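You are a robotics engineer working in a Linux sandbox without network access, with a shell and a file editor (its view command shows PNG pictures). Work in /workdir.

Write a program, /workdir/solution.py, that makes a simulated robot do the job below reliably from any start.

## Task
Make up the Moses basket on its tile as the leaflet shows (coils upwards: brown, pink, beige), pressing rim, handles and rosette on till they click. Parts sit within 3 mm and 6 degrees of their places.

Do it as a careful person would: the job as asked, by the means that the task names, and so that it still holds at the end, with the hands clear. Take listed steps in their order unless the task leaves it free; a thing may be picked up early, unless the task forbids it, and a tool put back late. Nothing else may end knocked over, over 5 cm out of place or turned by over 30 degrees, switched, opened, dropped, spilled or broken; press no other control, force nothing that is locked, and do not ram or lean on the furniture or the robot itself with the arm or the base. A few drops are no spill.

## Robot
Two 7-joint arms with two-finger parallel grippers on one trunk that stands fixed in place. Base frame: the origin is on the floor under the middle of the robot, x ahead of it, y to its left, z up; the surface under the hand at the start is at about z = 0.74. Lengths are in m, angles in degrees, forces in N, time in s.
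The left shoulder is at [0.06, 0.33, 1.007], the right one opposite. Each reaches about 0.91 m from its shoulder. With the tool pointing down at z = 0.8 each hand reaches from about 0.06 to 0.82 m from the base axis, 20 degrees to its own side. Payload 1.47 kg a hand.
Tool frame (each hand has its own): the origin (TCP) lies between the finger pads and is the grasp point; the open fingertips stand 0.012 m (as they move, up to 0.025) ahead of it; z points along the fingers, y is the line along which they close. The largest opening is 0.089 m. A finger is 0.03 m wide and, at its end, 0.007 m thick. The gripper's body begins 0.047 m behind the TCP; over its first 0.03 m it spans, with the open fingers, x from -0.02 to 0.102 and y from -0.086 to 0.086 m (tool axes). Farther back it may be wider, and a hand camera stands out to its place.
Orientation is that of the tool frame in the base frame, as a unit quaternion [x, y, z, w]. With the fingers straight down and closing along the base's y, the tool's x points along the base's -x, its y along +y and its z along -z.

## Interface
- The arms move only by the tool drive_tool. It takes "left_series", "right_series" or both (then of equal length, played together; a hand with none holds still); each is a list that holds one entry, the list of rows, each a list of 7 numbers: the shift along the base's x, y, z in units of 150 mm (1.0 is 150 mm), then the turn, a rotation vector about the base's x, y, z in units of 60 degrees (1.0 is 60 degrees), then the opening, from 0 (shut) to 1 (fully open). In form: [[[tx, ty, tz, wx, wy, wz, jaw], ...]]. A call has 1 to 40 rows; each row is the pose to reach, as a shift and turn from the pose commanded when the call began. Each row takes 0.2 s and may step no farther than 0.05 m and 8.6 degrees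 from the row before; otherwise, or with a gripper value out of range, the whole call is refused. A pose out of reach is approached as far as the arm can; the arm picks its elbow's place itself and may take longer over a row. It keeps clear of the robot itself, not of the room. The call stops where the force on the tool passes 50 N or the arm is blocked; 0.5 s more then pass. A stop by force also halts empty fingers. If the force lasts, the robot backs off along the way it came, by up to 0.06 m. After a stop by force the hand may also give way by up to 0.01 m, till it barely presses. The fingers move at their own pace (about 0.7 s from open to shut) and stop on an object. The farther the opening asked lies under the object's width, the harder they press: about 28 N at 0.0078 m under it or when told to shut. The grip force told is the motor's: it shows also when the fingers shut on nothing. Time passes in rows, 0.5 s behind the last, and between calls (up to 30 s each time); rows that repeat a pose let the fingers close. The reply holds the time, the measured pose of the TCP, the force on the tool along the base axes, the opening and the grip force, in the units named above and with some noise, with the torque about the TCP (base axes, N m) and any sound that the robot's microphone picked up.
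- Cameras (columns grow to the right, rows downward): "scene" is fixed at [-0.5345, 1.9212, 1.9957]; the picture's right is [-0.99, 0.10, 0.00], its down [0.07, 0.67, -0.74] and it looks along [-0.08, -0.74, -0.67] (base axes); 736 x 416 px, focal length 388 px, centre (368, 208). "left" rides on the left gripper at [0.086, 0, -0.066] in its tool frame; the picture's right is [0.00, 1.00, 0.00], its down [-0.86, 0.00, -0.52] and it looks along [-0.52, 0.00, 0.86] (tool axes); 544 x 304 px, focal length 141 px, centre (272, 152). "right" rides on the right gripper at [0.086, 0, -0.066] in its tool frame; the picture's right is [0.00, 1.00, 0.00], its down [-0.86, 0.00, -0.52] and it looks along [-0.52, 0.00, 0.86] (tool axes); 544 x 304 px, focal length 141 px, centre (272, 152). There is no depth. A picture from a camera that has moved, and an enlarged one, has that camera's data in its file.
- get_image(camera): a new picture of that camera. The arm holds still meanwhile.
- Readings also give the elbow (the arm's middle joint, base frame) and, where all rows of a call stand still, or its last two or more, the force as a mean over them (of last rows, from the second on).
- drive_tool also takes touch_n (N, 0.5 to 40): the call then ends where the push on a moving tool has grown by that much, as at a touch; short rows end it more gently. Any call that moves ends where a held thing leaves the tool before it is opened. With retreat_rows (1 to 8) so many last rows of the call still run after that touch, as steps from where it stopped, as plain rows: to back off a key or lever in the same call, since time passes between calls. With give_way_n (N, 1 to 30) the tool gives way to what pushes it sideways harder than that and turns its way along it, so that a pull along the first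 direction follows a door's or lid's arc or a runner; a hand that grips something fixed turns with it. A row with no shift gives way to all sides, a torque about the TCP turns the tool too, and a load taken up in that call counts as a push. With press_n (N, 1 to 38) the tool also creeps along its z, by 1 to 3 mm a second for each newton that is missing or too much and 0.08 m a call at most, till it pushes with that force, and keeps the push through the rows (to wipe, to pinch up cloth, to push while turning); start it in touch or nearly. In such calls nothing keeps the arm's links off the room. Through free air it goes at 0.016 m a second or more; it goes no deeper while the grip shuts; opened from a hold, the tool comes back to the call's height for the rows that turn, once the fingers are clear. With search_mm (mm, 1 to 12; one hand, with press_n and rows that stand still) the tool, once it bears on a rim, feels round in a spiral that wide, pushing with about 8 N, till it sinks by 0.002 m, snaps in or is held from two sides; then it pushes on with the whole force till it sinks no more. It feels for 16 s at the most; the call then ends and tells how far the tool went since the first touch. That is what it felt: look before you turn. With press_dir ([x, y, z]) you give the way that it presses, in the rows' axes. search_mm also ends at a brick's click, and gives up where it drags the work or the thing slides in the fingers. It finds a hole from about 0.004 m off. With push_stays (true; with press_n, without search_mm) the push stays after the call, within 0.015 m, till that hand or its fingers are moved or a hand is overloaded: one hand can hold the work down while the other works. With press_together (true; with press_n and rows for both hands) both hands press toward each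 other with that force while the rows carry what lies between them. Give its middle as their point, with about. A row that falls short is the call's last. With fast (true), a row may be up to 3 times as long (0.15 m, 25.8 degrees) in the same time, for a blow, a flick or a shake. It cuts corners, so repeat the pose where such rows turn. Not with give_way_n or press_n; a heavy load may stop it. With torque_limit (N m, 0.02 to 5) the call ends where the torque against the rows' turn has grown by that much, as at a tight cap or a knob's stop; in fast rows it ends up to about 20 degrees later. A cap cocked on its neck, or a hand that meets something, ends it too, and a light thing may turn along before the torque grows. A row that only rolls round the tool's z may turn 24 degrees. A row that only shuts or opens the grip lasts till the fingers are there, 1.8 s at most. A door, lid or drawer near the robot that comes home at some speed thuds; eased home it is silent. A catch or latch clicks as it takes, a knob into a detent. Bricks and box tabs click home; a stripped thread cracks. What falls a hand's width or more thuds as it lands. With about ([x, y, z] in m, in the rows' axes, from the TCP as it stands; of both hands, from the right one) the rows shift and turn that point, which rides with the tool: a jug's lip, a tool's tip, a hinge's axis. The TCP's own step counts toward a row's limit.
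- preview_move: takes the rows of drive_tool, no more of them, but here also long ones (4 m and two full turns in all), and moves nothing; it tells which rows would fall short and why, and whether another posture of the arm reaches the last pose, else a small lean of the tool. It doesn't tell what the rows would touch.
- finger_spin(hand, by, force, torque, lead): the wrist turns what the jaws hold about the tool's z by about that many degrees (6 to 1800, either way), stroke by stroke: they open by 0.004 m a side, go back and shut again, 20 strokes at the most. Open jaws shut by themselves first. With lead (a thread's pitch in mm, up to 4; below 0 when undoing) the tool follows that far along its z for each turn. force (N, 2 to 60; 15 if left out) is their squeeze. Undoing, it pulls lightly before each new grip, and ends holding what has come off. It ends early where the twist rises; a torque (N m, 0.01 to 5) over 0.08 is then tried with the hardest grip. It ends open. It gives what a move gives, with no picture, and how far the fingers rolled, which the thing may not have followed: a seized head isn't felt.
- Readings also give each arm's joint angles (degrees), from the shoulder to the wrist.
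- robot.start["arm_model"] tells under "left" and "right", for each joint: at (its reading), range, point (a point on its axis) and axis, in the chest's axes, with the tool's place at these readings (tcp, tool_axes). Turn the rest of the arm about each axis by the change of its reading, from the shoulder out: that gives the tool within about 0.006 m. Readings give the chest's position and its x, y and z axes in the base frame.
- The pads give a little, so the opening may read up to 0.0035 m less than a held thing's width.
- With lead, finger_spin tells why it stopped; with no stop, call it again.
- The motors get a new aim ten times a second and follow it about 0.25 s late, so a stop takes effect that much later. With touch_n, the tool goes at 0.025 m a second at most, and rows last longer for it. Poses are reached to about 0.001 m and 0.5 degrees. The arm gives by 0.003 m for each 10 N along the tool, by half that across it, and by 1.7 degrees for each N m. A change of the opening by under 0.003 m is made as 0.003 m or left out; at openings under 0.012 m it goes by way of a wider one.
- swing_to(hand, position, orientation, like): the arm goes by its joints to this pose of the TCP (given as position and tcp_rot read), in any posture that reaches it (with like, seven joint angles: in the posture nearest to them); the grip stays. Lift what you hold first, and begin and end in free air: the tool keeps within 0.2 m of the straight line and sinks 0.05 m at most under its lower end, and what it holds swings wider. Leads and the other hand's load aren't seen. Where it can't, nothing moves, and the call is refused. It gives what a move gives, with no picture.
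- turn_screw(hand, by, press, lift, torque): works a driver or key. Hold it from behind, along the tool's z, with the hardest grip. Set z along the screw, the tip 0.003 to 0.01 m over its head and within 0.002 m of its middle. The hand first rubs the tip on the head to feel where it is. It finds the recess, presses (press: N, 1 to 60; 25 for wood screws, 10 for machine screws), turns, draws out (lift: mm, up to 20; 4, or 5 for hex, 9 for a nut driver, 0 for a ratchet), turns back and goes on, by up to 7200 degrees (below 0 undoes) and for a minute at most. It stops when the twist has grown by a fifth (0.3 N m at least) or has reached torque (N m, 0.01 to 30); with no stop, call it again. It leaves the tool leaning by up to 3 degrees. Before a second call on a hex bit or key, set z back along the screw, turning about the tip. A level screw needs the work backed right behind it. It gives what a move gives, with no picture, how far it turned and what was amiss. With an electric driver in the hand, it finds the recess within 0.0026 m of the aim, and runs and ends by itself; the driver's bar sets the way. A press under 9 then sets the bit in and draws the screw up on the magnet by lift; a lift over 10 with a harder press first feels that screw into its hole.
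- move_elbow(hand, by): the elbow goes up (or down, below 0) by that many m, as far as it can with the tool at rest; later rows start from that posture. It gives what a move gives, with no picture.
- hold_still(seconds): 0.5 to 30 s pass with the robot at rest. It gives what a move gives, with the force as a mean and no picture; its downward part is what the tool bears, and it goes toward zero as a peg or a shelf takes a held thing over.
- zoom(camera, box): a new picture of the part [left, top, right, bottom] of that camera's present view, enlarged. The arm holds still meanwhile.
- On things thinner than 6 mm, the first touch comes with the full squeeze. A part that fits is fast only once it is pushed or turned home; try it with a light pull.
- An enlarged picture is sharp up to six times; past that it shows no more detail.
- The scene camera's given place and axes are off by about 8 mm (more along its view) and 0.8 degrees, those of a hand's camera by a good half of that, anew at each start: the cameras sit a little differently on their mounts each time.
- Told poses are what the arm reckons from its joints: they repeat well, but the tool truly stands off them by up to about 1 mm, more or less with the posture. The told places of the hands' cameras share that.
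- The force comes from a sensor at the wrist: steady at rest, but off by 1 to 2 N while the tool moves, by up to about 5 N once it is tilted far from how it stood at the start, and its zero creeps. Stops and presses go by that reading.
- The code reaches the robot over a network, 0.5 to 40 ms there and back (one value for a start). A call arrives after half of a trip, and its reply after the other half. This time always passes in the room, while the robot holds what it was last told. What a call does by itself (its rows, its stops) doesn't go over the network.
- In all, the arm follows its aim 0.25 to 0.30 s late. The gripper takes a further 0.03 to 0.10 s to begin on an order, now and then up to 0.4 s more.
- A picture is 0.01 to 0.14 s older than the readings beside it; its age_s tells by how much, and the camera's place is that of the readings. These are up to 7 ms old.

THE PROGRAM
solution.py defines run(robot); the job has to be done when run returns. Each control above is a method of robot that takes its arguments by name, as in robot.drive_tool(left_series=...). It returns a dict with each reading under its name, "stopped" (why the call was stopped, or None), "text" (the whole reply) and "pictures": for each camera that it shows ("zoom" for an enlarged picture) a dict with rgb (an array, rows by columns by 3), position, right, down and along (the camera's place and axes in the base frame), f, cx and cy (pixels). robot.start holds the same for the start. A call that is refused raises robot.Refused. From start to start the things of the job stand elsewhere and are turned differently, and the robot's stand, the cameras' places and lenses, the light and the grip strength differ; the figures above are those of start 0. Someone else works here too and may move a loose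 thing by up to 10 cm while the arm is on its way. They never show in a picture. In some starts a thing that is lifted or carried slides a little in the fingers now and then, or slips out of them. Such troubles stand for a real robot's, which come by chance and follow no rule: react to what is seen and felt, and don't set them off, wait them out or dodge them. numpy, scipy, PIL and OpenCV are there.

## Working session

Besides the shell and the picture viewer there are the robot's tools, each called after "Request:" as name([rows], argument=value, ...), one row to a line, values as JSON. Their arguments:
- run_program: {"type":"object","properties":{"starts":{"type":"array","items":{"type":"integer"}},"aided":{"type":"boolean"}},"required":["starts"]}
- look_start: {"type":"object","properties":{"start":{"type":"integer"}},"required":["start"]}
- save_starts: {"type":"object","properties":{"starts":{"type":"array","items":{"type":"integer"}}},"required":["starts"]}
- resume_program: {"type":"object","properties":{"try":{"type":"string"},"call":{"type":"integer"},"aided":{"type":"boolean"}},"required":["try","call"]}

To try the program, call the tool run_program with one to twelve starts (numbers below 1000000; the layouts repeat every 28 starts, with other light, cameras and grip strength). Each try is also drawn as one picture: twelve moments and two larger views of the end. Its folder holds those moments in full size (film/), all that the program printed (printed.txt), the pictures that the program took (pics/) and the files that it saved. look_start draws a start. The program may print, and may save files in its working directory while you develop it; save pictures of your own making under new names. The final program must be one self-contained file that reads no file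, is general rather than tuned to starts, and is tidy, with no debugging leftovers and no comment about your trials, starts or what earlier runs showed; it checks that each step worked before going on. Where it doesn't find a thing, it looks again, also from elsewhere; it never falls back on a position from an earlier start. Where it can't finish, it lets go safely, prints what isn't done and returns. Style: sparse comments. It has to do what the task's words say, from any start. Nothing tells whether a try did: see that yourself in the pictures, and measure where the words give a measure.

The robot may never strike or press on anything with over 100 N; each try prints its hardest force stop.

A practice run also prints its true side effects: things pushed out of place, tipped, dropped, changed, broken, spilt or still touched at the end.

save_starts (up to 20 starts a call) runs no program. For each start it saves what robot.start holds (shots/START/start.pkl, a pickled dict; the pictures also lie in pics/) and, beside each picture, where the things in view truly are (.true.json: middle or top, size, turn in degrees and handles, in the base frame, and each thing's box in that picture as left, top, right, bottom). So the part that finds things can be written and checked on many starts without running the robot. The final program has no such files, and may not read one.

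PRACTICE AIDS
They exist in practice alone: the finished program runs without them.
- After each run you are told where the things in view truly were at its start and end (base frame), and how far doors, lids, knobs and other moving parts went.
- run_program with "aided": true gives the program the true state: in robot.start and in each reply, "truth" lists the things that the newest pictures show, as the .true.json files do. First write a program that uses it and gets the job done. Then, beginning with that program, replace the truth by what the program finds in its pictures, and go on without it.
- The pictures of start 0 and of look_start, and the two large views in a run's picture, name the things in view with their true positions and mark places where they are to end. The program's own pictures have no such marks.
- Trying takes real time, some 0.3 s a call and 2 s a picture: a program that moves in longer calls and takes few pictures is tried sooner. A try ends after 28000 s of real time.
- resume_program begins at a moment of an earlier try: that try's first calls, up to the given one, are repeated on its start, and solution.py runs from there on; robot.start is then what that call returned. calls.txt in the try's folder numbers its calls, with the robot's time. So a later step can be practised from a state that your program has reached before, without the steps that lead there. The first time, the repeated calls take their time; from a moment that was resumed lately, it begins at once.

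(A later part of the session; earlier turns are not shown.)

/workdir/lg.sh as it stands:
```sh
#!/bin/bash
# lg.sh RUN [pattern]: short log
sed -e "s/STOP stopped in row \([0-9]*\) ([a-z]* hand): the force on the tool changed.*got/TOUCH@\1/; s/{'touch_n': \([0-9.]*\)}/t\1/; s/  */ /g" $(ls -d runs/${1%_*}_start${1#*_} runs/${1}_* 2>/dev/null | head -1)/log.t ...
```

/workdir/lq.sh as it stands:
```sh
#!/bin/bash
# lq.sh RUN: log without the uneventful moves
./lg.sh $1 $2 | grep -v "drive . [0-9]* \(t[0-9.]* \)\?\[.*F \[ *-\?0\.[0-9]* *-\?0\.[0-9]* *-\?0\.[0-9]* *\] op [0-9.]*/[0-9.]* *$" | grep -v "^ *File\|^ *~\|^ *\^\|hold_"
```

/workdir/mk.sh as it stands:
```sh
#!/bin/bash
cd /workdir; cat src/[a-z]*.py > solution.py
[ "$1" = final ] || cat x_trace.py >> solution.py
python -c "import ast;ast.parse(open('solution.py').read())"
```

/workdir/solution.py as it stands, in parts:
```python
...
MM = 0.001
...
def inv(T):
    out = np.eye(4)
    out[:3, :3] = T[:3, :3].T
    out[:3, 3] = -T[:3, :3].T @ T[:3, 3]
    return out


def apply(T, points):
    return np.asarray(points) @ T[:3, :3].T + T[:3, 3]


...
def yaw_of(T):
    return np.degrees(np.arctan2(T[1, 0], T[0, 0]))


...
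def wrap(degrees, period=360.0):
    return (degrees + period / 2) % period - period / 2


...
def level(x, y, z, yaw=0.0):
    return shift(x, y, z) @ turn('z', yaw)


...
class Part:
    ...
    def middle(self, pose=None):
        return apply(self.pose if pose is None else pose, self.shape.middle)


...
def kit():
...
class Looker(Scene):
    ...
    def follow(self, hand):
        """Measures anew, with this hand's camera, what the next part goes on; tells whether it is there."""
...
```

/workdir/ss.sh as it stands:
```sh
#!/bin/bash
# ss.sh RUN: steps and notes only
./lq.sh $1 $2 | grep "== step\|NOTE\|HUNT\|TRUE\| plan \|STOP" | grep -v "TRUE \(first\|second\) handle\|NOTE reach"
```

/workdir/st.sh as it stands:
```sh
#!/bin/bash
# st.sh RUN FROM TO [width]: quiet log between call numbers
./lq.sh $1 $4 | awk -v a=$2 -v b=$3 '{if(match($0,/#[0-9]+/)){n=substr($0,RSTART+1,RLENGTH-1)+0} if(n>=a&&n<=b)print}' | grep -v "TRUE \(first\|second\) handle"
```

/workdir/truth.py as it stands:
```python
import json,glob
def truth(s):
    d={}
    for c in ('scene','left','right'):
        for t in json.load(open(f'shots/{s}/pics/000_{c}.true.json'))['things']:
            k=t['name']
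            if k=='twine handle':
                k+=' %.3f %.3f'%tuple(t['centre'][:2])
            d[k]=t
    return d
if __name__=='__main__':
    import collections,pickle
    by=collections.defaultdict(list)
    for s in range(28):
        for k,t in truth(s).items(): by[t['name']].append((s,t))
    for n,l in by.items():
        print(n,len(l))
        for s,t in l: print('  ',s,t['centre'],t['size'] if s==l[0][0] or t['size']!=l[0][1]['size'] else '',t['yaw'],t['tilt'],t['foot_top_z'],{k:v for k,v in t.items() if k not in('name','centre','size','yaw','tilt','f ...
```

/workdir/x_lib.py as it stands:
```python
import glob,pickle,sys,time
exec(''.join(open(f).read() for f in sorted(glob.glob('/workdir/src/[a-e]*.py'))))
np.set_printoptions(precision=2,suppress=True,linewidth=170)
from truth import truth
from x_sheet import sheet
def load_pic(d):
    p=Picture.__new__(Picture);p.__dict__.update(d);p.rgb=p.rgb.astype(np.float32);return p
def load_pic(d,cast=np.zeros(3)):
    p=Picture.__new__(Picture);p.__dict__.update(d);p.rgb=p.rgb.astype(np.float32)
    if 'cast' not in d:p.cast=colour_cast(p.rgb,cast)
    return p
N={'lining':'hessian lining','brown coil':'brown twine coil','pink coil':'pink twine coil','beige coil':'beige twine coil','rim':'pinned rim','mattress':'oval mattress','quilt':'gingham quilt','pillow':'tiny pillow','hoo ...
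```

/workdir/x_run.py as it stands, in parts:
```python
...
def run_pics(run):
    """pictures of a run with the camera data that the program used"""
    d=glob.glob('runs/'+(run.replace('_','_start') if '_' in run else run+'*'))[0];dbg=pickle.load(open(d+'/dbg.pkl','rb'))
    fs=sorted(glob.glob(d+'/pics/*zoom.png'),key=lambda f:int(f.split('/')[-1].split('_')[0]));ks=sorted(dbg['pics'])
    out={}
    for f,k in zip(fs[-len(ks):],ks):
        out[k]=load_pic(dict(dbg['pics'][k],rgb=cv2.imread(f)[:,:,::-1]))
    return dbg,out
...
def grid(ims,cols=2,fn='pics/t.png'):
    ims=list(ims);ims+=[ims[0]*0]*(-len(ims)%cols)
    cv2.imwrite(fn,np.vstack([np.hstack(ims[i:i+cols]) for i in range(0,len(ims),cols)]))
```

```bash
cd /workdir && ./st.sh 026_25 86 141 | cut -c1-150 | grep -v refine; cat x_fits.py
```

```text
 #93 170.5s drive l 12 t2.0 [ 549. -129.7 804.5] F [ 0.7 -1. 0.6] op 42.0/0.9 TOUCH@6 
 NOTE short 4.1 of 5.0 off [-0.15 -0.35]
 #97 177.1s drive l 12 t2.0 [ 549.5 -130.6 800.9] F [ 0.3 -0.1 1. ] op 42.0/1.7 TOUCH@10 
 NOTE short 0.5 of 5.0 off [0.46 0.55]
 #98 178.2s drive l 2 [ 549.5 -130.6 800.9] F [ 0. -0.2 1.1] op 50.0/0.1 
 fit015 follow (549.2 -129.8 759.5 y-89.8 t0.0) d [ 0.39 0.2 -0. ] [-0. 0. 0.15] q 0.91
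 fit016 inspect (548.9 -131.1 759.5 y-90.4 t0.0) d [ 1.3 -0.3 -0. ] [ 0. -0.01 -0.57] q 0.86
 NOTE seated lining [ 1.3 -0.3 -0. ] [ 0. -0.01 -0.57] 0.8604651162790697
== step brown coil #102
 take brown coil #102
 plan brown coil (480.0 -396.5 749.5 y79.0 t0.0) ('right', 'pitch', 0.0, 'width 53.6', True)
 #103 183.7s drive l 5 [ 548.8 -130.9 970.5] F [0.2 0. 1.2] op 88.8/0.0 
 #111 197.6s drive r 13 t2 [ 479.2 -395.8 769.9] F [0.2 0.4 0.2] op 60.9/0.0 TOUCH@8 
 NOTE reach -0.4 left 3.0
 fit025 gauge (479.1 -395.7 750.0 y78.0 t0.5) d [0.2 0.11 0.34] [0.18 0.28 0.01] q 0.99
 fit026 gauge (479.2 -395.4 750.4 y78.0 t0.2) d [ 0.29 -0.01 0.42] [-0.14 -0.29 -0.07] q 0.97
 held off by [ 0.37 -0.17 -0.31] [-0.12 0.03 0.13]
 fit_on right #116
 fit027 gauge (548.2 -131.9 807.0 y-90.3 t0.3) d [ 0.42 -0.03 0.53] [-0.02 -0.39 -0.07] q 0.93
 fit028 gauge (548.2 -131.9 807.1 y-90.3 t0.3) d [0.03 0. 0.03] [ 0.01 -0.02 0. ] q 0.93
 held off by [ 0.61 -0.15 -0.83] [-0.14 0.42 0.2 ]
 fit029 follow (548.9 -130.5 759.5 y-90.0 t0.0) d [-0.56 -0.04 -0. ] [ 0. -0. 0.37] q 0.95
 #124 215.8s drive r 40 t2.0 [ 549.3 -130.6 821.8] F [0.4 0.6 0.2] op 53.6/3.1 TOUCH@6 
 NOTE short 33.2 of 34.6 off [0.68 0.66]
 TRUE hessian lining [ 549. -129. 784. 90. 0.]
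 TRUE hessian lining [ 549. -130. 782. 91. 1.]
 TRUE hessian lining [ 550. -130. 778. 91. 0.]
 #128 221.7s drive r 40 t2.0 [ 549.1 -130.4 821.5] F [0.3 0.2 0.2] op 53.6/3.7 TOUCH@6 
 NOTE short 32.9 of 34.6 off [0.45 0.22]
 TRUE hessian lining [ 549. -130. 785. 90. 0.]
 TRUE hessian lining [ 548. -128. 785. 88. 1.]
 TRUE hessian lining [ 548. -129. 783. 88. 3.]
 #131 225.8s drive r 4 [ 548. -129. 825.9] F [0. 0.3 1. ] op 53.6/4.4 
 TRUE hessian lining [ 549. -129. 779. 90. 0.]
 #132 227.8s drive r 40 t2.0 [ 549. -129.3 820.8] F [0.2 0.4 0.5] op 53.6/3.8 TOUCH@7 
 NOTE short 32.2 of 34.6 off [-0.61 0.36]
 TRUE hessian lining [ 549. -129. 785. 89. 0.]
 TRUE hessian lining [ 549. -129. 783. 89. 1.]
 TRUE hessian lining [ 550. -130. 778. 90. 0.]
 #136 234.1s drive r 40 t2.0 [ 550. -130.2 820.4] F [-0.2 0.6 0.1] op 53.6/3.6 TOUCH@8 
 NOTE short 31.8 of 34.6 off [0.29 1.22]
 TRUE brown twine coil [ 550. -130. 790. -90. 8.]
 fit030 follow (549.5 -128.9 759.5 y-90.4 t0.0) d [-1.67 0.59 0. ] [-0. 0. -0.41] q 0.58
 fit031 inspect (549.9 -128.9 764.4 y-89.9 t0.0) d [ 0.03 0.46 -0. ] [0. 0. 0.48] q 0.37
 NOTE seated brown coil [ 0.03 0.46 -0. ] [0. 0. 0.48] 0.36585365853658536
 NOTE TROUBLE the brown coil is not on its seat
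== step brown coil #141
 hunt brown coil [ 549.49 -128.87 768.49] #141
 fit032 hunt (550.8 -128.0 763.0 y-91.0 t3.9) d [-0.83 1.31 -1.47] [ 1.09 3.73 -0.61] q 0.41
 fit033 hunt (549.8 -129.2 786.5 y-89.9 t8.5) d [ 0.39 -0.41 1.61] [ 3.16 -2.74 -1.29] q 0.72
 fit034 hunt (550.3 -128.2 781.7 y-88.4 t17.8) d [-0.97 0.2 1.67] [-2.85 -7.65 -3.15] q 0.47
 fit035 hunt (549.8 -129.2 786.5 y90.1 t8.4) d [0.06 0.3 7.13] [-0.71 -3.59 -1.7 ] q 0.73
 fit036 hunt (552.1 -130.2 781.0 y-91.0 t21.2) d [-0.76 0.46 2.82] [-4.93 1.31 1.92] q 0.40
 fit037 hunt (550.7 -130.8 775.8 y-90.8 t12.3) d [-0.68 0.25 2.26] [-5.2 1.11 0.01] q 0.39
 fit038 hunt (549.4 -128.8 783.2 y90.7 t15.5) d [-0.31 1.04 1.16] [-5.49 -4.67 1.01] q 0.38
 HUNT brown coil (549.8 -129.2 786.5 y90.1 t8.4) [ 549.83 -129.8 790.51] true [ 550. -130. 790. -90. 8.]
import pickle,sys,cv2,numpy as np,glob
d=pickle.load(open(glob.glob('runs/'+(sys.argv[1].replace('_','_start') if '_' in sys.argv[1] else sys.argv[1]+'*')+'/dbg.pkl')[0],'rb'))
ks=[]
for a in sys.argv[2:]:
    ks+=list(range(int(a.split('-')[0]),int(a.split('-')[-1])+1))
ims=[cv2.imdecode(d['ims'][k],1) for k in ks if k in d['ims']]
cols=2 if len(ims)<=4 else 3
ims+=[ims[0]*0]*(-len(ims)%cols)
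cv2.imwrite('pics/t.png',np.vstack([np.hstack(ims[i:i+cols]) for i in range(0,len(ims),cols)]))
```

```bash
cd /workdir && ./st.sh 026_7 70 200 | grep -v "refine\|fit.*hunt" | cut -c1-150 | head -90
```

```text
 #71 107.2s drive l 25 t3 [520.5 19.1 784.9] F [ 0.3 -0.1 0.2] op 19.5/0.0 TOUCH@17 
 fit001 begin (635.5 19.4 749.6 y-89.9 t0.0) d [ 0.13 0.98 -0. ] [-0. -0. 0.07] q 0.89
 survey lining (534.5 271.0 749.6 y107.0 t0.0); brown coil (462.5 -228.3 747.4 y-2.0 t8.0); pink coil (623.9 194.1 749.6 y90.0 t0.0); beige coil (677.
== step lining #74
 take lining #74
 plan lining (534.5 271.0 749.6 y107.0 t0.0) ('left', 'pitch', 0.0, 'width 44.0', True)
 NOTE reach -0.3 left 17.9
 #83 157.0s drive l 2 [535. 271.5 791.4] F [2.4 0.6 0.2] op 44.1/5.9 
 fit010 gauge (533.9 272.2 749.4 y106.9 t1.2) d [0.09 0.06 0.13] [0.28 1.16 0.11] q 0.88
 fit011 gauge (533.6 273.1 750.6 y106.9 t0.7) d [0.95 0.09 1.22] [-0. -1.75 0.02] q 0.99
 held off by [ 0.9 0.11 -1.22] [ 0.36 0.51 -0.26]
 TRUE brown twine coil [ 461. -228. 753. 179. 10.]
 TRUE pink twine coil [624. 194. 762. -90. 1.]
 TRUE beige twine coil [ 678. -204. 756. 71. 1.]
 TRUE oval mattress [719. 184. 767. 141. 1.]
 TRUE tiny pillow [ 663. 298. 764. -134. 1.]
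 TRUE gingham quilt [ 757. -63. 758. -156. 1.]
 TRUE pinned rim [700. 70. 763. 45. 1.]
 TRUE small marble tile [549. 19. 762. -90. 1.]
 TRUE green project board [634. 20. 753. -90. 1.]
 #85 159.0s drive l 6 [533.4 271. 816.1] F [ 1. -1.5 -12.4] op 44.1/6.2 
 fit_on left #85
 TRUE brown twine coil [ 462. -229. 751. 178. 8.]
 TRUE pink twine coil [626. 191. 753. -90. 0.]
 TRUE beige twine coil [ 679. -207. 753. 70. 0.]
 TRUE oval mattress [721. 181. 758. 141. 0.]
 TRUE tiny pillow [ 665. 295. 754. -134. 0.]
 TRUE gingham quilt [ 758. -66. 753. -156. 0.]
 TRUE gingham hood [ 577. -287. 765. -25. 4.]
 TRUE pinned rim [702. 68. 756. 45. 0.]
 TRUE small marble tile [551. 17. 756. -90. 0.]
 TRUE green project board [636. 17. 747. -90. 0.]
 #86 160.5s drive l 21 [536.1 242.6 821.4] F [ 0.4 -0.3 -0.2] op 41.6/0.0 STOP stopped in row 4 (left hand): the held thing left the tool; the command
 NOTE TROUBLE the lining slipped out
== step lining #86
 hunt lining [535.63 244.55 800.6 ] #86
 TRUE ribbon rosette [731. 301. 755. -21. 0.]
 HUNT lining False False true [535. 269. 770. -74. 0.]
 overview #97
 survey lining (535.3 268.3 749.6 y107.0 t0.0); brown coil (462.5 -230.5 747.4 y-4.0 t8.0); pink coil (626.1 189.5 749.6 y90.0 t0.0); beige coil (678.
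 hunt lining [535.31 268.29 769.28] #130
 #131 254.2s drive r 3 [685. -31.4 994.1] F [ 0.4 -0.8 1. ] op 88.8/0.1 
 HUNT lining (534.8 269.0 747.6 y106.6 t1.3) [534.62 268.61 767.24] true [535. 269. 770. -74. 0.]
 take lining #143
 plan lining (534.8 269.0 747.6 y106.6 t1.3) ('left', 'pitch', 0.0, 'width 44.0', True)
 NOTE reach -0.3 left 18.0
 fit032 gauge (534.9 269.1 749.4 y106.9 t1.3) d [ 0.17 -0.18 0.15] [-0.34 1.19 0.3 ] q 0.87
 fit033 gauge (534.5 270.2 750.8 y106.9 t1.1) d [1.15 0.08 1.47] [ 0.01 -2.11 0.04] q 0.98
 held off by [ 0.79 -0.12 -1.89] [-0.3 1.07 -0.28]
 TRUE brown twine coil [ 462. -230. 753. 178. 10.]
 TRUE pink twine coil [625. 190. 761. -90. 1.]
 TRUE beige twine coil [ 679. -207. 756. 70. 1.]
 TRUE oval mattress [720. 180. 766. 141. 1.]
 TRUE tiny pillow [ 664. 294. 763. -134. 1.]
 TRUE gingham quilt [ 757. -66. 758. -156. 1.]
 TRUE pinned rim [701. 67. 762. 45. 1.]
 TRUE small marble tile [551. 16. 762. -90. 1.]
 TRUE green project board [635. 17. 752. -90. 1.]
 #154 303.5s drive l 6 [534. 268.5 816.2] F [ 1.2 -2.6 -13.5] op 44.1/5.6 
 fit_on left #154
 TRUE brown twine coil [ 462. -230. 751. 177. 8.]
 TRUE pink twine coil [626. 189. 753. -90. 0.]
 TRUE beige twine coil [ 679. -208. 753. 70. 0.]
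 TRUE oval mattress [721. 180. 758. 141. 0.]
 TRUE tiny pillow [ 665. 293. 754. -134. 0.]
 TRUE gingham quilt [ 758. -67. 753. -156. 0.]
 TRUE pinned rim [702. 67. 756. 45. 0.]
 TRUE small marble tile [551. 16. 756. -90. 0.]
 TRUE green project board [636. 17. 747. -90. 0.]
 #155 304.9s drive l 21 [536.9 244.1 821.3] F [ 0.6 -0.3 0.1] op 42.0/0.1 STOP stopped in row 4 (left hand): the held thing left the tool; the command
 NOTE TROUBLE the lining slipped out
== step lining #155
 hunt lining [536.5 246.07 801.17] #155
 TRUE ribbon rosette [731. 298. 755. -21. 0.]
 HUNT lining False False true [535. 268. 770. -74. 1.]
 overview #166
 survey lining (534.6 267.5 749.6 y105.0 t0.0); brown coil (462.8 -232.1 747.4 y-2.0 t8.0); pink coil (624.7 187.5 749.6 y90.0 t0.0); beige coil (678.
 hunt lining [534.64 267.47 769.28] #199
 #200 397.3s drive r 3 [633.9 -44.7 994. ] F [ 0.5 -1. 1.1] op 88.8/0.0 
 HUNT lining False False true [535. 268. 770. -74. 1.]
```

```bash
cd /workdir
./mk.sh final; python - <<'E'
from solution import *
from truth import truth
N={'hessian lining':0,'brown twine coil':1,'pink twine coil':2,'beige twine coil':3,'pinned rim':4,'oval mattress':5,'gingham quilt':6,'tiny pillow':7,'gingham hood':8,'twine handle':9,'ribbon rosette':11}
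K=kit()
for s in range(28):
    t=truth(s);b=t['green project board'];B=level(b['centre'][0],b['centre'][1],.749,b['yaw'])
    pins=apply(B,[(x*MM,-.11,0) for x in(-300,-280,280,300)])
    for k,v in t.items():
        if v['name'] in N:
            p=K[N[v['name']]];T=level(*v['centre'][:2],0,v['yaw']);l=apply(inv(T),pins)[:,:2]*1000;h=np.array(v['size'][:2])*500
            if 'handle' in k:h=np.array([14,14])
            r=((np.abs(l)/(h+1.5))**2.4).sum(1)**(1/2.4)
            if r.min()<1.12:print(s,k,v['centre'],v['yaw'],v['tilt'],v['foot_top_z'],'pin at',l[r<1.12].round().tolist(),r[r<1.12].round(2))
E
```

```text
Traceback (most recent call last):
  File "<stdin>", line 6, in <module>
KeyError: 'green project board'
```

```bash
cd /workdir && python - <<'E'
from solution import *
from truth import truth
N={'hessian lining':0,'brown twine coil':1,'pink twine coil':2,'beige twine coil':3,'pinned rim':4,'oval mattress':5,'gingham quilt':6,'tiny pillow':7,'gingham hood':8,'twine handle':9,'ribbon rosette':11}
K=kit()
for s in range(28):
    t=truth(s);b=t['small marble tile'];B=level(b['centre'][0]+.085,b['centre'][1],.749,-90)
    pins=apply(B,[(x*MM,-.11,0) for x in(-300,-280,280,300)])
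    miss=[n for n in N if not any(v['name']==n for v in t.values())]
    if miss:print(s,'unseen',miss)
    for k,v in t.items():
        if v['name'] in N:
            p=K[N[v['name']]];T=level(*v['centre'][:2],0,v['yaw']);l=apply(inv(T),pins)[:,:2]*1000;h=np.array(v['size'][:2])*500
            if 'handle' in k:h=np.array([14,14])
            r=((np.abs(l)/(h+1.5))**2.4).sum(1)**(1/2.4)
            if r.min()<1.12:print(s,k,v['centre'],v['yaw'],v['tilt'],v['foot_top_z'],'pin at',l[r<1.12].round().tolist(),r[r<1.12].round(2))
E
```

```text
0 unseen ['ribbon rosette']
1 unseen ['ribbon rosette']
2 unseen ['ribbon rosette']
3 unseen ['ribbon rosette']
4 unseen ['ribbon rosette']
5 unseen ['tiny pillow', 'ribbon rosette']
6 unseen ['ribbon rosette']
7 unseen ['ribbon rosette']
7 hessian lining [0.534, 0.272, 0.769] -74.0 1 [0.749, 0.79] pin at [[-49.0, 5.0], [-29.0, -1.0]] [1.  0.6]
8 unseen ['ribbon rosette']
10 unseen ['ribbon rosette']
11 unseen ['tiny pillow', 'ribbon rosette']
12 unseen ['ribbon rosette']
13 unseen ['tiny pillow', 'ribbon rosette']
14 unseen ['ribbon rosette']
16 unseen ['ribbon rosette']
17 unseen ['ribbon rosette']
18 unseen ['ribbon rosette']
19 unseen ['ribbon rosette']
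21 unseen ['ribbon rosette']
22 unseen ['ribbon rosette']
23 unseen ['ribbon rosette']
24 unseen ['ribbon rosette']
25 unseen ['ribbon rosette']
26 unseen ['ribbon rosette']
27 unseen ['ribbon rosette']
```

```bash
cd /workdir && ./ss.sh 026_14 | sed -n '/== step first handle/,$p' | cut -c1-140 | head -50; grep -n "passed its limit" runs/026_start*/log.txt | cut -c1-260
```

```text
== step first handle #387
 plan first handle (525.3 -350.6 754.8 y109.0 t98.0) ('right', 'pitch', -12, 'width 8.2', False)
 #400 631.1s drive r 6 [ 533.2 -358.2 798.1] F [-0.5 0.2 -0.1] op 1.9/0.0 STOP stopped in row 3 (right hand): the held thing left the tool; 
 NOTE TROUBLE the first handle slipped out
== step first handle #400
 HUNT first handle (524.6 -350.2 755.3 y106.1 t101.5) [ 537.58 -346.48 752.5 ] true [ 537. -346. 752. 107. 97.]
 plan first handle (524.6 -350.2 755.3 y106.1 t101.5) ('right', 'pitch', -12, 'width 8.2', False)
 plan first handle (524.3 -350.5 754.8 y107.0 t98.0) ('right', 'pitch', -12, 'width 8.2', False)
 NOTE TROUBLE the first handle slipped out
== step first handle #428
 HUNT first handle (524.5 -350.0 755.4 y106.0 t101.7) [ 537.46 -346.35 752.63] true [ 537. -346. 752. 107. 97.]
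 plan first handle (524.5 -350.0 755.4 y106.0 t101.7) ('right', 'pitch', -12, 'width 8.2', False)
 plan first handle (524.2 -350.2 754.8 y106.4 t98.0) ('right', 'pitch', -12, 'width 8.2', False)
 NOTE TROUBLE the first handle slipped out
== step first handle #455
 HUNT first handle (521.7 -348.4 755.4 y108.0 t101.6) [ 534.59 -344.23 752.61] true [ 534. -344. 752. 109. 97.]
 plan first handle (521.7 -348.4 755.4 y108.0 t101.6) ('right', 'pitch', -12, 'width 28.2', False)
 plan first handle (521.5 -348.6 754.8 y108.5 t98.0) ('right', 'pitch', -12, 'width 28.2', False)
 NOTE TROUBLE the fingers did not shut on the first handle
== step first handle #517
 plan first handle (521.4 -348.5 755.0 y108.3 t98.0) ('right', 'pitch', 12, 'width 28.2', False)
 plan first handle (523.6 -348.2 754.8 y108.1 t98.0) ('right', 'pitch', -12, 'width 8.2', False)
 #530 857.6s drive r 2 [ 533.3 -355.4 779.4] F [0.1 0.4 2. ] op 6.4/0.7 STOP stopped in row 2 (right hand): the held thing left the tool; th
 NOTE TROUBLE the fingers did not shut on the first handle
== step first handle #568
 plan first handle (523.7 -348.1 754.7 y108.2 t98.0) ('right', 'pitch', -12, 'width 8.2', False)
 plan first handle (524.6 -345.3 754.8 y97.1 t98.0) ('right', 'pitch', -12, 'width 8.2', False)
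 #580 927.4s drive r 2 [ 529.7 -355.5 780.8] F [0.6 0. 0.3] op 6.1/0.1 STOP stopped in row 2 (right hand): the force on the tool passed its 
 #583 929.9s drive r 6 [ 529.9 -355.5 798.4] F [ 0.7 -0.3 0.9] op 1.9/0.0 STOP stopped in row 3 (right hand): the held thing left the tool; 
 NOTE TROUBLE the first handle slipped out
== step first handle #583
 HUNT first handle (528.1 -345.2 755.2 y93.0 t101.3) [ 541.65 -344.52 752.52] true [ 541. -345. 752. 94. 97.]
 plan first handle (528.1 -345.2 755.2 y93.0 t101.3) ('right', 'pitch', -12, 'width 8.2', False)
 plan first handle (527.8 -345.1 754.8 y93.3 t98.0) ('right', 'pitch', -12, 'width 8.2', False)
== step first handle #608
 plan first handle (528.2 -253.2 754.8 y60.0 t98.0) ('right', 'pitch', 0.0, 'width 28.2', True)
 NOTE short 6.9 of 6.0 off [0.49 0.69]
 NOTE short 6.7 of 6.0 off [0.19 0.6 ]
 NOTE short 2.1 of 6.0 off [-0.34 -0.38]
 NOTE seated first handle [-0.35 -0.03 0. ] [-0. -0. 0.23] 0.8452380952380952
== step second handle #666
 plan second handle (479.9 202.2 755.8 y-66.3 t121.0) ('left', 'pitch', -12, 'width 28.2', False)
 plan second handle (479.8 202.4 756.7 y-67.1 t121.5) ('left', 'pitch', 0.0, 'width 28.2', True)
 NOTE short 5.3 of 6.0 off [-0.25 0.62]
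 NOTE short 5.4 of 6.0 off [0.95 0.2 ]
 NOTE short 5.4 of 6.0 off [-1.01 -0.32]
 NOTE short 5.4 of 6.0 off [-0.23 1.32]
 NOTE short 0.6 of 6.0 off [-0.22 -0.43]
 NOTE seated second handle [-0.15 0.11 0. ] [-0. -0. -0.21] 0.7834394904458599
== step rosette #728
runs/026_start14/log.txt:993:     #580 927.4s drive r 2  [ 529.7 -355.5  780.8] F [0.6 0.  0.3] op 6.1/0.1 STOP stopped in row 2 (right hand): the force on the tool passed its limit at 50 N (the readings are from after the stop); the commanded pose is now the 
runs/026_start9/log.txt:921:     #591 1034.1s drive r 2  [449.1 -56.3 772.9] F [-1.  -0.5  0.6] op 6.1/0.1 STOP stopped in row 2 (right hand): the force on the tool passed its limit at 50 N (the readings are from after the stop); the commanded pose is now the 
```

```bash
cd /workdir && ./lg.sh 026_14 200 | awk '{if(match($0,/#[0-9]+/)){n=substr($0,RSTART+1,RLENGTH-1)+0} if((n>=392&&n<=400)||(n>=574&&n<=583))print}' | grep -v "refine\|TRUE" | cut -c1-150; grep -n "fit.*gauge" runs/026_start14/log.txt | awk -F'fit' '{print $2}' | cut -c1-3 | tr '\n' ' '
```

```text
 #392 622.0s drive r 1 [ 535.6 -357.4 789.1] F [-0.5 0.2 0. ] op 12.2/0.1 
 #393 623.3s drive r 4 t4 [ 533.6 -357.9 779.5] F [-0.5 -0.1 -0.2] op 12.2/0.1 
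 #394 625.3s drive r 13 t2 [ 533.8 -358.1 776.8] F [-0.5 -0.3 -0.1] op 12.2/0.3 TOUCH@8 
 NOTE reach -0.1 left 3.3
 #395 626.5s drive r 3 [ 533.9 -358.3 779. ] F [-0.3 -0.1 -0.3] op 12.2/0.2 
 #396 627.9s drive r 2 [ 533.6 -358.3 778.9] F [-0.2 0. -0.3] op 9.9/0.0 
 #397 628.9s drive r 2 [ 533.8 -358.2 779.1] F [-0.2 0.1 0.6] op 7.0/0.2 
 #398 630.0s drive r 2 [ 533.9 -358.1 780.2] F [-0.4 -0.2 2.9] op 5.1/21.3 
 fit179 gauge (525.2 -350.6 755.4 y107.2 t98.0) d [-0.2 -0.04 -0.3 ] [-0.01 -0.33 -0.37] q 0.87
 fit180 gauge (525.1 -350.6 755.5 y106.9 t98.1) d [-0.03 0.15 -0.16] [ 0.08 -0.29 -0.05] q 0.84
 fit181 gauge (525.2 -350.6 755.4 y107.2 t98.0) d [-0.01 0. -0.01] [-0. 0. 0.] q 0.85
 held off by [0.69 0. 0.36] [ 0.48 -0.26 0.36]
 #400 631.1s drive r 6 [ 533.2 -358.2 798.1] F [-0.5 0.2 -0.1] op 1.9/0.0 STOP stopped in row 3 (right hand): the held thing left the tool; the comman
 NOTE TROUBLE the first handle slipped out
== step first handle #400
 hunt first handle [ 536.97 -346.87 770.72] #400
 #575 920.4s drive r 1 [ 526.8 -355.2 789.7] F [0.7 0.1 0.3] op 12.5/0.0 
 #576 921.7s drive r 4 t4 [ 528.4 -354.8 779.9] F [0.8 0.4 0.4] op 12.5/0.0 
 #577 924.0s drive r 13 t2 [ 528.8 -354.7 776.9] F [0.8 0.3 0.8] op 12.5/0.0 TOUCH@9 
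 NOTE reach -0.0 left 3.3
 #578 925.1s drive r 3 [ 528.8 -354.9 778.9] F [ 0.6 -0.1 0.2] op 12.5/0.1 
 #579 926.1s drive r 2 [ 528.8 -354.9 778.9] F [0.4 0. 0.3] op 9.3/0.0 
 #580 927.4s drive r 2 [ 529.7 -355.5 780.8] F [0.6 0. 0.3] op 6.1/0.1 STOP stopped in row 2 (right hand): the force on the tool passed its limit at 5
 #581 928.9s drive r 2 [ 530.3 -355.4 782. ] F [0.3 0.1 1.3] op 3.5/2.2 ['stops so far: 1, the hardest at 50 N']
 fit285 gauge (527.8 -345.3 755.8 y91.6 t97.6) d [0.65 0.61 2.22] [-0.37 -5.32 1.23] q 0.87
 fit286 gauge (528.2 -345.3 756.3 y91.3 t95.5) d [-0.02 0.6 0.37] [-2.15 -0.32 0.29] q 0.87
 fit287 gauge (527.9 -345.3 755.8 y91.6 t97.6) d [0. 0.02 0.07] [-0. 0.01 -0. ] q 0.96
 held off by [-0.75 -0.23 1.61] [-0.59 0.07 5.15]
 #583 929.9s drive r 6 [ 529.9 -355.5 798.4] F [ 0.7 -0.3 0.9] op 1.9/0.0 STOP stopped in row 3 (right hand): the held thing left the tool; the comman
 NOTE TROUBLE the first handle slipped out
== step first handle #583
 hunt first handle [ 540.2 -344.84 769.65] #583
010 011 012 013 025 026 027 028 040 041 042 043 055 056 057 058 070 071 072 073 082 083 084 085 099 100 101 102 114 115 116 117 133 134 135 136 145 146 147 148 160 161 162 163 164 165 179 180 181 204 205 206 229 230 231 285 286 287 310 311 312 313 314 315 326 327 328 329 330 331 333 334 335 347 348 349 350 351 352 354 355 356 368 369 370 371 
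```

```bash
cd /workdir && ./ss.sh 026_3 | sed -n '/== step rim/,$p' | cut -c1-150 | head -62; ./ss.sh 026_5 | sed -n '/== step rim/,/== step matt/p' | cut -c1-150
```

```text
== step rim #202
 HUNT lining (550.3 -28.6 757.9 y-89.8 t2.9) [551.33 -28.54 777.51] true [550. -29. 778. 91. 0.]
== step rim #290
 plan rim (671.2 -29.5 749.3 y90.0 t0.0) ('right', 'pitch', 0.0, 'width 59.3', True)
 plan rim (671.1 -29.6 749.4 y-90.1 t0.3) ('right', 'pitch', 0.0, 'width 59.3', True)
 NOTE short 4.6 of 7.1 off [ 0.44 -0.34]
 TRUE pinned rim [550. -30. 799. -91. 0.]
 NOTE seated rim [1.06 0.06 0. ] [-0. -0. 0.21] 0.4838709677419355
 NOTE TROUBLE the rim is not on its seat
== step rim #318
 HUNT rim (551.3 -29.2 792.2 y-91.1 t0.3) [551.34 -29.2 798.77] true [550. -30. 799. -91. 0.]
 plan rim (551.3 -29.2 792.2 y-91.1 t0.3) ('right', 'pitch', 0.0, 'width 59.3', True)
 NOTE TROUBLE the basket has moved
== step rim #344
 HUNT lining (550.1 -29.2 758.1 y-89.8 t3.5) [551.26 -29.05 777.74] true [550. -30. 778. 90. 0.]
== step rim #438
 plan rim (559.6 141.9 749.3 y90.0 t0.0) ('right', 'pitch', 0.0, 'width 59.3', True)
 plan rim (559.7 142.5 749.4 y-89.9 t0.2) ('right', 'pitch', 0.0, 'width 59.3', True)
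 #455 803.6s drive r 14 [470.5 -9.2 833.7] F [-0.3 0.9 -0.4] op 56.7/0.0 STOP stopped in row 8 (right hand): the held thing left the tool; the command
 NOTE TROUBLE the rim slipped out
== step rim #455
 HUNT rim (499.8 36.8 756.7 y-90.2 t11.2) [498.64 37.27 763.19] true [497. 36. 763. -90. 11.]
 plan rim (499.8 36.8 756.7 y-90.2 t11.2) ('right', 'pitch', 0.0, 'width 59.3', True)
 NOTE short 5.7 of 7.1 off [-0.26 -0.4 ]
 NOTE short 3.8 of 7.1 off [ 1.33 -0.18]
 TRUE pinned rim [550. -29. 799. -91. 0.]
 NOTE seated rim [ 2.34 -0.56 -0.05] [-0. 0.03 -0.46] 0.5974683544303797
 NOTE TROUBLE the rim is not on its seat
== step rim #495
 HUNT rim (551.4 -28.8 791.8 y-91.2 t0.6) [551.46 -28.84 798.44] true [550. -29. 799. -91. 0.]
 #524 933.0s drive r 8 [551.1 -29.3 843.3] F [0. 0.7 0. ] op 44.8/0.1 STOP stopped in row 3 (right hand): the held thing left the tool; the commanded 
 NOTE seated rim [ 2.7 -0.41 -0.04] [-0. 0.06 -0.97] 0.625
== step mattress #527
 plan mattress (755.5 -49.0 749.3 y92.0 t0.0) ('right', 'pitch', -42, 'width 36.0', False)
== step mattress #540
 #542 960.4s drive r 7 [679.7 -65.6 794.2] F [-0.1 1.1 1.2] op 33.5/0.0 STOP stopped in row 7 (right hand): the held thing left the tool; the commande
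 NOTE TROUBLE the mattress slipped out
== step mattress #542
 HUNT mattress False False true [679. -63. 758. -90. 0.]
 HUNT mattress (680.2 -62.5 749.7 y-90.0 t1.2) [680.02 -62.49 758.95] true [679. -63. 758. -90. 0.]
 plan mattress (680.2 -62.5 749.7 y-90.0 t1.2) ('right', 'pitch', 0.0, 'width 36.0', True)
 NOTE short 31.8 of 34.5 off [ 0.66 -1.73]
 TRUE oval mattress [550. -28. 785. -92. 21.]
 NOTE seated mattress [ 0.53 -0.13 -0.01] [-0. 0. -0.01] 0.31666666666666665
 NOTE TROUBLE the mattress is not on its seat
== step mattress #621
 HUNT mattress False False true [550. -28. 785. -92. 21.]
 HUNT mattress False False true [550. -28. 785. -92. 21.]
 HUNT mattress False False true [550. -28. 785. -92. 21.]
 NOTE TROUBLE the mattress was not found
== step mattress #694
 HUNT mattress False False true [550. -28. 785. -92. 21.]
 HUNT mattress False False true [550. -28. 785. -92. 21.]
 HUNT mattress False False true [550. -28. 785. -92. 21.]
 NOTE TROUBLE the mattress was not found
== step mattress #766
 HUNT mattress False False true [550. -28. 785. -92. 21.]
 HUNT mattress False False true [550. -28. 785. -92. 21.]
 HUNT mattress False False true [550. -28. 785. -92. 21.]
 NOTE TROUBLE the mattress was not found
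== step mattress #838
 HUNT mattress False False true [550. -28. 785. -92. 21.]
== step rim #176
 HUNT lining (598.9 -78.9 758.2 y-89.6 t2.5) [599.74 -78.8 777.86] true [600. -79. 778. -90. 0.]
== step rim #264
 plan rim (737.1 -131.1 749.0 y75.0 t0.0) ('right', 'pitch', 0.0, 'width 59.3', True)
 NOTE short 3.2 of 7.1 off [0.82 0.26]
 TRUE pinned rim [600. -79. 799. -91. 0.]
 NOTE seated rim [ 1.4 -0.93 -0.05] [-0.01 0.07 -1.57] 0.5386533665835411
 NOTE TROUBLE the rim is not on its seat
== step rim #289
 HUNT rim (599.1 -78.7 792.1 y-91.0 t0.6) [599.11 -78.77 798.73] true [600. -79. 799. -91. 0.]
 #317 568.7s drive r 9 [599.4 -78.2 828.1] F [ 0.1 -0.5 2.7] op 44.5/0.3 STOP stopped in row 9 (right hand): the held thing left the tool; the command
 NOTE seated rim [ 1.43 -0.43 -0.03] [-0.01 0.1 -1.92] 0.8056265984654731
== step mattress #321
```

```bash
cd /workdir && cat x_run.py; cat > t_rel.py <<'E'
# errors of gauge / follow / inspect fits against truth, in the tile's frame
import sys,glob,pickle,collections
from solution import *
from x_run import run_pics
N={'lining':'hessian lining','brown coil':'brown twine coil','pink coil':'pink twine coil','beige coil':'beige twine coil','rim':'pinned rim','mattress':'oval mattress','quilt':'gingham quilt','pillow':'tiny pillow','hood':'gingham hood','first handle':'twine handle','second handle':'twine handle','rosette':'ribbon rosette'}
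K={p.name:p for p in kit()}
def true_of(p,name,near):
    c=[t for t in p['truth'] or [] if t['name']==N.get(name,name)]
    return min(c,key=lambda t:np.linalg.norm(t['centre']-near)) if c else None
def err(p,name,T):
    m=K[name].middle(T);t=true_of(p,name,m)
    if t is None:return None
    d=(m-t['centre'])*1000;return np.array([-d[1],d[0],d[2],wrap(yaw_of(T)-t['yaw'],180)])
if __name__=='__main__':
  np.set_printoptions(precision=1,suppress=True,linewidth=200)
  R=collections.defaultdict(list)
  for f in sorted(glob.glob('runs/%s_start*/dbg.pkl'%sys.argv[1])):
    d=pickle.load(open(f,'rb'));F=d['fits'];last=None
    for k,v in F.items():
        p=d['pics'][v['pics'][-1]];name=v['name']
        if v['who']=='gauge':
            if last is None or last[0]!=v['pics'][-1] or v['q']>max(last[2]+.1,.65) or name in('hood','first handle','second handle') and v['q']>.6 and F[k-2]['who']=='gauge' and F[k-2]['pics']==v['pics']:last=(v['pics'][-1],err(p,name,v['T']),v['q'])
        if v['who']=='follow' and name!='lining' and v['q']>.3:
            e=err(p,'rim' if v['T'][2,3]>.78 else 'lining',v['T'])
            if e is None or abs(e[:2]).max()>5:continue
            if F[k-1]['who']=='gauge':
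                if last[1] is not None and abs(last[1][:2]).max()<5:R[name+' held'].append(np.r_[last[1],last[2]]);R[name+' base'].append(np.r_[e,v['q']]);R[name+' REL'].append(np.r_[last[1]-e,0])
        if v['who']=='inspect' and v['q']>.3:
            e=err(p,name,v['T'])
            if e is not None and abs(e[:3]).max()<4:R[name+' inspect'].append(np.r_[e,v['q']])
  for n in K:
    for w in('held','base','REL','inspect'):
        a=np.array(R[n+' '+w])
        if len(a):print('%-22s'%(n+' '+w),len(a),'mean',a.mean(0),'sd',a.std(0),'x',a[:,0] if w=='REL' else '','y' if w=='REL' else '',a[:,1] if w=='REL' else '')
E
python t_rel.py 026
```

```text
from x_lib import *
import json
def run_pics(run):
    """pictures of a run with the camera data that the program used"""
    d=glob.glob('runs/'+(run.replace('_','_start') if '_' in run else run+'*'))[0];dbg=pickle.load(open(d+'/dbg.pkl','rb'))
    fs=sorted(glob.glob(d+'/pics/*zoom.png'),key=lambda f:int(f.split('/')[-1].split('_')[0]));ks=sorted(dbg['pics'])
    out={}
    for f,k in zip(fs[-len(ks):],ks):
        out[k]=load_pic(dict(dbg['pics'][k],rgb=cv2.imread(f)[:,:,::-1]))
    return dbg,out
def overlay(items,p,scale=1.5):
    im=cv2.resize(p.rgb[:,:,::-1].astype('u1'),None,fx=scale,fy=scale,interpolation=cv2.INTER_CUBIC)
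    for i,(sh,T) in enumerate(items):
        m=match(sh,T,p,1*MM,items[:i]+items[i+1:])
        if m:
            for u in p.project(apply(T,m['points'])):cv2.circle(im,tuple(np.round((u+.5)*scale-.5).astype(int).tolist()),0,(0,255,255),-1)
    return im
def grid(ims,cols=2,fn='pics/t.png'):
    ims=list(ims);ims+=[ims[0]*0]*(-len(ims)%cols)
    cv2.imwrite(fn,np.vstack([np.hstack(ims[i:i+cols]) for i in range(0,len(ims),cols)]))
lining inspect         11 mean [ 0.9  0.   0.9 -0.2  0.8] sd [1.  0.9 0.2 0.3 0. ] x   
brown coil held        12 mean [ 0.3  0.2  0.2 -0.1  0.9] sd [0.7 0.7 1.6 0.4 0.1] x   
brown coil base        12 mean [ 0.6  0.1 -0.2  0.   1. ] sd [1.  0.8 3.5 0.2 0. ] x   
brown coil REL         12 mean [-0.2  0.1  0.4 -0.1  0. ] sd [0.5 0.4 2.  0.4 0. ] x [ 0.2 -0.5 -0.5 -0.2  0.1 -0.6  0.9 -0.3 -1.  -0.4 -0.6  0. ] y [ 0.1  0.7 -0.2  0.3  0.3 -0.7 -0.  -0.6  0.6  0.1  0.1  0. ]
brown coil inspect     10 mean [ 0.2  0.2  0.1 -0.1  0.9] sd [0.9 0.8 0.2 0.4 0.1] x   
pink coil held         12 mean [0.5 0.  0.7 0.  1. ] sd [0.7 0.8 0.6 0.4 0. ] x   
pink coil base         12 mean [ 0.5 -0.1  0.7  0.   0.9] sd [1.2 0.8 0.3 0.4 0. ] x   
pink coil REL          12 mean [-0.   0.1 -0.1  0.   0. ] sd [0.8 0.3 0.5 0.6 0. ] x [ 0.9 -0.3 -0.5 -0.9  0.2  0.3  1.8 -0.1 -0.5 -0.8 -0.8  0.2] y [ 0.1 -0.2  0.1 -0.1  0.   0.7  0.2  0.   0.8 -0.  -0.5  0.3]
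pink coil inspect      8 mean [0.2 0.3 0.2 0.1 0.9] sd [0.9 0.6 0.2 0.5 0. ] x   
beige coil held        8 mean [0.3 0.5 0.9 0.  0.9] sd [0.8 0.7 0.5 0.2 0. ] x   
beige coil base        8 mean [0.6 0.4 0.9 0.1 0.9] sd [1.1 0.5 0.2 0.4 0. ] x   
beige coil REL         8 mean [-0.3  0.2 -0.  -0.1  0. ] sd [0.6 0.3 0.4 0.6 0. ] x [ 0.5 -0.6 -0.5  0.2 -1.3 -0.4 -0.9  0.5] y [ 0.2  0.  -0.4  0.4  0.1  0.   0.2  0.8]
beige coil inspect     7 mean [ 0.   0.2  0.2 -0.2  0.9] sd [0.4 0.9 0.2 0.3 0. ] x   
rim held               7 mean [ 0.3  0.5  1.2 -0.1  0.8] sd [0.5 0.9 0.2 0.3 0. ] x   
rim base               7 mean [-0.4  0.2  0.2  0.7  0.6] sd [1.  1.  0.7 0.6 0.1] x   
rim REL                7 mean [ 0.7  0.2  1.  -0.8  0. ] sd [1.1 0.3 0.6 0.5 0. ] x [ 0.6  0.2  0.7  3.2  1.1  0.1 -0.5] y [-0.1  0.3  0.4  0.9  0.  -0.   0.3]
rim inspect            11 mean [-0.4  0.4 -0.8 -0.1  0.7] sd [0.9 0.9 0.9 0.5 0.1] x   
mattress held          5 mean [-0.   0.3  0.2 -0.2  1. ] sd [0.7 0.9 0.5 0.5 0. ] x   
mattress base          5 mean [-0.1  0.2 -0.2 -0.3  0.8] sd [0.6 0.9 0.6 0.4 0.1] x   
mattress REL           5 mean [0.1 0.  0.3 0.  0. ] sd [0.5 0.5 0.6 0.4 0. ] x [-0.  -0.2  1.1 -0.2 -0.3] y [ 0.6 -0.6 -0.3  0.5 -0. ]
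mattress inspect       4 mean [-0.5 -0.2  0.3 -0.5  1. ] sd [0.5 0.5 0.5 0.4 0. ] x   
quilt held             4 mean [ 0.6  0.2  1.2 -0.2  1. ] sd [0.8 0.8 1.1 0.7 0. ] x   
quilt base             4 mean [-0.1  0.2  0.  -0.2  0.9] sd [0.5 0.9 0.5 0.3 0. ] x   
quilt REL              4 mean [0.7 0.1 1.1 0.  0. ] sd [0.7 0.7 0.8 0.4 0. ] x [ 1.9  0.3  0.6 -0. ] y [-0.5 -0.8  0.5  1. ]
quilt inspect          4 mean [ 0.3 -0.6 -0.  -0.4  0.7] sd [1.5 0.6 0.5 1.4 0.1] x   
pillow held            4 mean [-0.1 -0.   0.4 -0.6  1. ] sd [0.8 0.6 0.4 0.4 0. ] x   
pillow base            4 mean [ 0.4 -0.   0.  -0.3  0.8] sd [0.8 0.7 0.5 0.2 0. ] x   
pillow REL             4 mean [-0.5  0.   0.4 -0.4  0. ] sd [0.2 0.6 0.3 0.3 0. ] x [-0.2 -0.5 -0.4 -0.7] y [-0.5 -0.7  0.7  0.6]
pillow inspect         4 mean [-0.9 -0.6 -0.4  0.3  0.7] sd [0.6 0.8 0.6 0.6 0. ] x   
hood held              5 mean [-0.6 -0.2  0.6  0.6  0.9] sd [1.3 0.8 1.3 0.4 0.1] x   
hood base              5 mean [ 0.1  0.1 -0.1 -0.2  0.9] sd [0.5 0.9 0.6 0.3 0. ] x   
hood REL               5 mean [-0.7 -0.3  0.7  0.8  0. ] sd [0.8 0.3 0.9 0.5 0. ] x [-0.3 -0.3 -1.2 -2.   0.4] y [-0.5 -0.7  0.  -0.3 -0.1]
hood inspect           4 mean [-0.8 -0.1 -0.3  1.2  0.6] sd [0.7 0.9 0.6 0.8 0.1] x   
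first handle held      4 mean [ 0.1  0.  -0.1 -0.2  0.9] sd [0.9 0.7 0.7 0.4 0.1] x   
first handle base      4 mean [-0.2  0.1  0.  -0.2  0.7] sd [0.7 0.9 0.5 0.6 0. ] x   
first handle REL       4 mean [ 0.3 -0.  -0.1  0.1  0. ] sd [0.4 0.5 0.6 0.9 0. ] x [ 0.8 -0.2  0.4  0.3] y [-0.1  0.7  0.  -0.7]
first handle inspect   4 mean [-0.7  0.2 -0.9  0.   0.8] sd [1.1 0.3 1.  0.2 0.1] x   
second handle held     4 mean [-0.1 -0.2 -0.1 -0.   0.9] sd [0.3 0.8 0.8 0.3 0. ] x   
second handle base     4 mean [-0.2  0.3  0.  -0.1  0.8] sd [0.4 0.6 0.5 0.1 0.1] x   
second handle REL      4 mean [ 0.1 -0.5 -0.2  0.1  0. ] sd [0.1 0.2 0.8 0.3 0. ] x [0.2 0.  0.1 0.1] y [-0.3 -0.7 -0.6 -0.4]
second handle inspect  4 mean [-0.3  0.2 -0.3  0.5  0.8] sd [0.5 0.9 0.2 0.8 0.1] x   
rosette held           8 mean [-0.4  0.2  1.3  0.6  1. ] sd [ 0.7  0.6  0.8 56.2  0. ] x   
rosette base           8 mean [-0.1 -0.   0.3  0.1  0.8] sd [1.2 1.  0.7 0.5 0.2] x   
rosette REL            8 mean [-0.4  0.2  1.   0.5  0. ] sd [ 1.   0.6  1.1 55.9  0. ] x [-0.3  1.7  0.  -0.9 -0.5 -0.8 -2.1 -0.1] y [-0.3  0.1  1.   1.3 -0.4  0.5 -0.5  0.3]
rosette inspect        6 mean [-1.9  0.1 -1.3  4.   0.9] sd [ 0.4  0.7  0.6 64.7  0. ] x   
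```

```bash
cd /workdir && ./st.sh 026_3 605 622 | grep -v refine | cut -c1-150; python - <<'E'
from x_run import *
d,P=run_pics('026_3')
for h in d['hunts']:print(h['part'],h['pics'],h['true'],h['found'] is not False)
h=[h for h in d['hunts'] if h['part']=='mattress']
grid([P[k].rgb[:,:,::-1].astype('u1') for k in h[0]['pics'][:2]+h[2]['pics'][:4]],2)
E
```

```text
 fit_on right #609
 fit206 gauge (549.9 -25.8 814.2 y-90.6 t3.5) d [ 0.17 -0. 0.07] [-0. 0.06 -0.07] q 1.00
 fit207 gauge (549.9 -25.9 814.4 y-90.6 t3.5) d [ 0.13 -0.01 0.16] [-0.02 -0.13 -0.02] q 1.00
 held off by [ 1.48 -0.39 -0.63] [-0.01 -0.52 0.46]
 fit208 follow (551.4 -28.7 790.5 y-91.9 t3.5) d [0.03 0.15 0.01] [-0. 0.02 -0.41] q 0.88
 NOTE short 31.8 of 34.5 off [ 0.66 -1.73]
 TRUE oval mattress [550. -28. 785. -92. 21.]
 fit209 follow (551.6 -28.6 790.5 y-92.1 t3.5) d [-0.12 0.21 0.01] [-0. 0.02 -0.27] q 0.73
 fit210 inspect (550.2 -26.6 763.1 y-91.2 t3.5) d [ 0.53 -0.13 -0.01] [-0. 0. -0.01] q 0.32
 NOTE seated mattress [ 0.53 -0.13 -0.01] [-0. 0. -0.01] 0.31666666666666665
 NOTE TROUBLE the mattress is not on its seat
== step mattress #621
 hunt mattress [550.94 -26.04 772.4 ] #621
 fit211 hunt (550.1 -26.4 764.5 y-91.3 t3.9) d [ 0.37 -0.36 1.35] [-0.46 0.4 -0.12] q 0.39
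 fit212 hunt (413.2 33.8 745.1 y177.5 t7.5) d [-0.9 4.04 1.99] [-0.4 2.52 -6.13] q 0.02
 fit213 hunt (402.7 52.5 756.9 y9.1 t28.9) d [0. 0. 0.] [0. 0. 0.] q 0.00
 fit214 hunt (383.9 35.0 781.4 y158.6 t12.0) d [-2.05 -0.03 0.44] [-2.92 12.29 0.68] q 0.04
 fit215 hunt (426.4 38.5 749.4 y161.7 t4.6) d [-0.35 2.08 0.91] [ 0.79 -1.31 -0.75] q 0.01
 fit216 hunt (434.1 41.5 749.7 y-25.0 t15.5) d [ 0.73 -1.57 1.42] [-0.78 -2.5 -2.55] q 0.01
 fit217 hunt (385.6 50.1 749.8 y178.9 t1.8) d [0. 0. 0.] [0. 0. 0.] q 0.00
 HUNT mattress False False true [550. -28. 785. -92. 21.]
brown coil [115, 117, 119, 121, 123] [ 526. -113.  762.  -89.   10.] True
lining [282, 284, 286, 288, 290] [550. -29. 778.  91.   0.] True
rim [322, 324, 326, 328, 330] [550. -30. 799. -91.   0.] True
lining [430, 432, 434, 436, 438] [550. -30. 778.  90.   0.] True
rim [459, 461, 463, 465, 468] [497.  36. 763. -90.  11.] True
rim [499, 501, 503, 505, 507] [550. -29. 799. -91.   0.] True
mattress [545, 547, 549, 551, 553] [679. -63. 758. -90.   0.] False
mattress [591, 593, 595, 597, 599] [679. -63. 758. -90.   0.] True
mattress [625, 627, 629, 631, 633] [550. -28. 785. -92.  21.] False
mattress [673, 675, 677, 679, 681] [550. -28. 785. -92.  21.] False
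mattress [686, 688, 690, 692, 694] [550. -28. 785. -92.  21.] False
mattress [699, 701, 703, 705, 707] [550. -28. 785. -92.  21.] False
mattress [745, 747, 749, 751, 753] [550. -28. 785. -92.  21.] False
mattress [758, 760, 762, 764, 766] [550. -28. 785. -92.  21.] False
mattress [771, 773, 775, 777, 779] [550. -28. 785. -92.  21.] False
mattress [817, 819, 821, 823, 825] [550. -28. 785. -92.  21.] False
mattress [830, 832, 834, 836, 838] [550. -28. 785. -92.  21.] False
mattress [843, 845, 847, 849, 851] [550. -28. 785. -92.  21.] False
mattress [889, 891, 893, 895, 897] [550. -28. 785. -92.  21.] False
mattress [902, 904, 906, 908, 910] [550. -28. 785. -92.  21.] False
mattress [915, 917, 919, 921, 923] [550. -28. 785. -92.  21.] False
mattress [961, 963, 965, 967, 969] [550. -28. 785. -92.  21.] False
mattress [974, 976, 978, 980, 982] [550. -28. 785. -92.  21.] False
mattress [987, 989, 991, 993, 995] [550. -28. 785. -92.  21.] False
mattress [1031, 1033, 1035, 1037, 1039] [550. -28. 785. -92.  21.] False
mattress [1043, 1045, 1047, 1049, 1051] [550. -28. 785. -92.  21.] False
mattress [1055, 1057, 1059, 1061, 1063] [550. -28. 785. -92.  21.] False
mattress [1103, 1105, 1107, 1109, 1111] [550. -28. 785. -92.  21.] False
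mattress [1116, 1118, 1120, 1122, 1124] [550. -28. 785. -92.  21.] False
```

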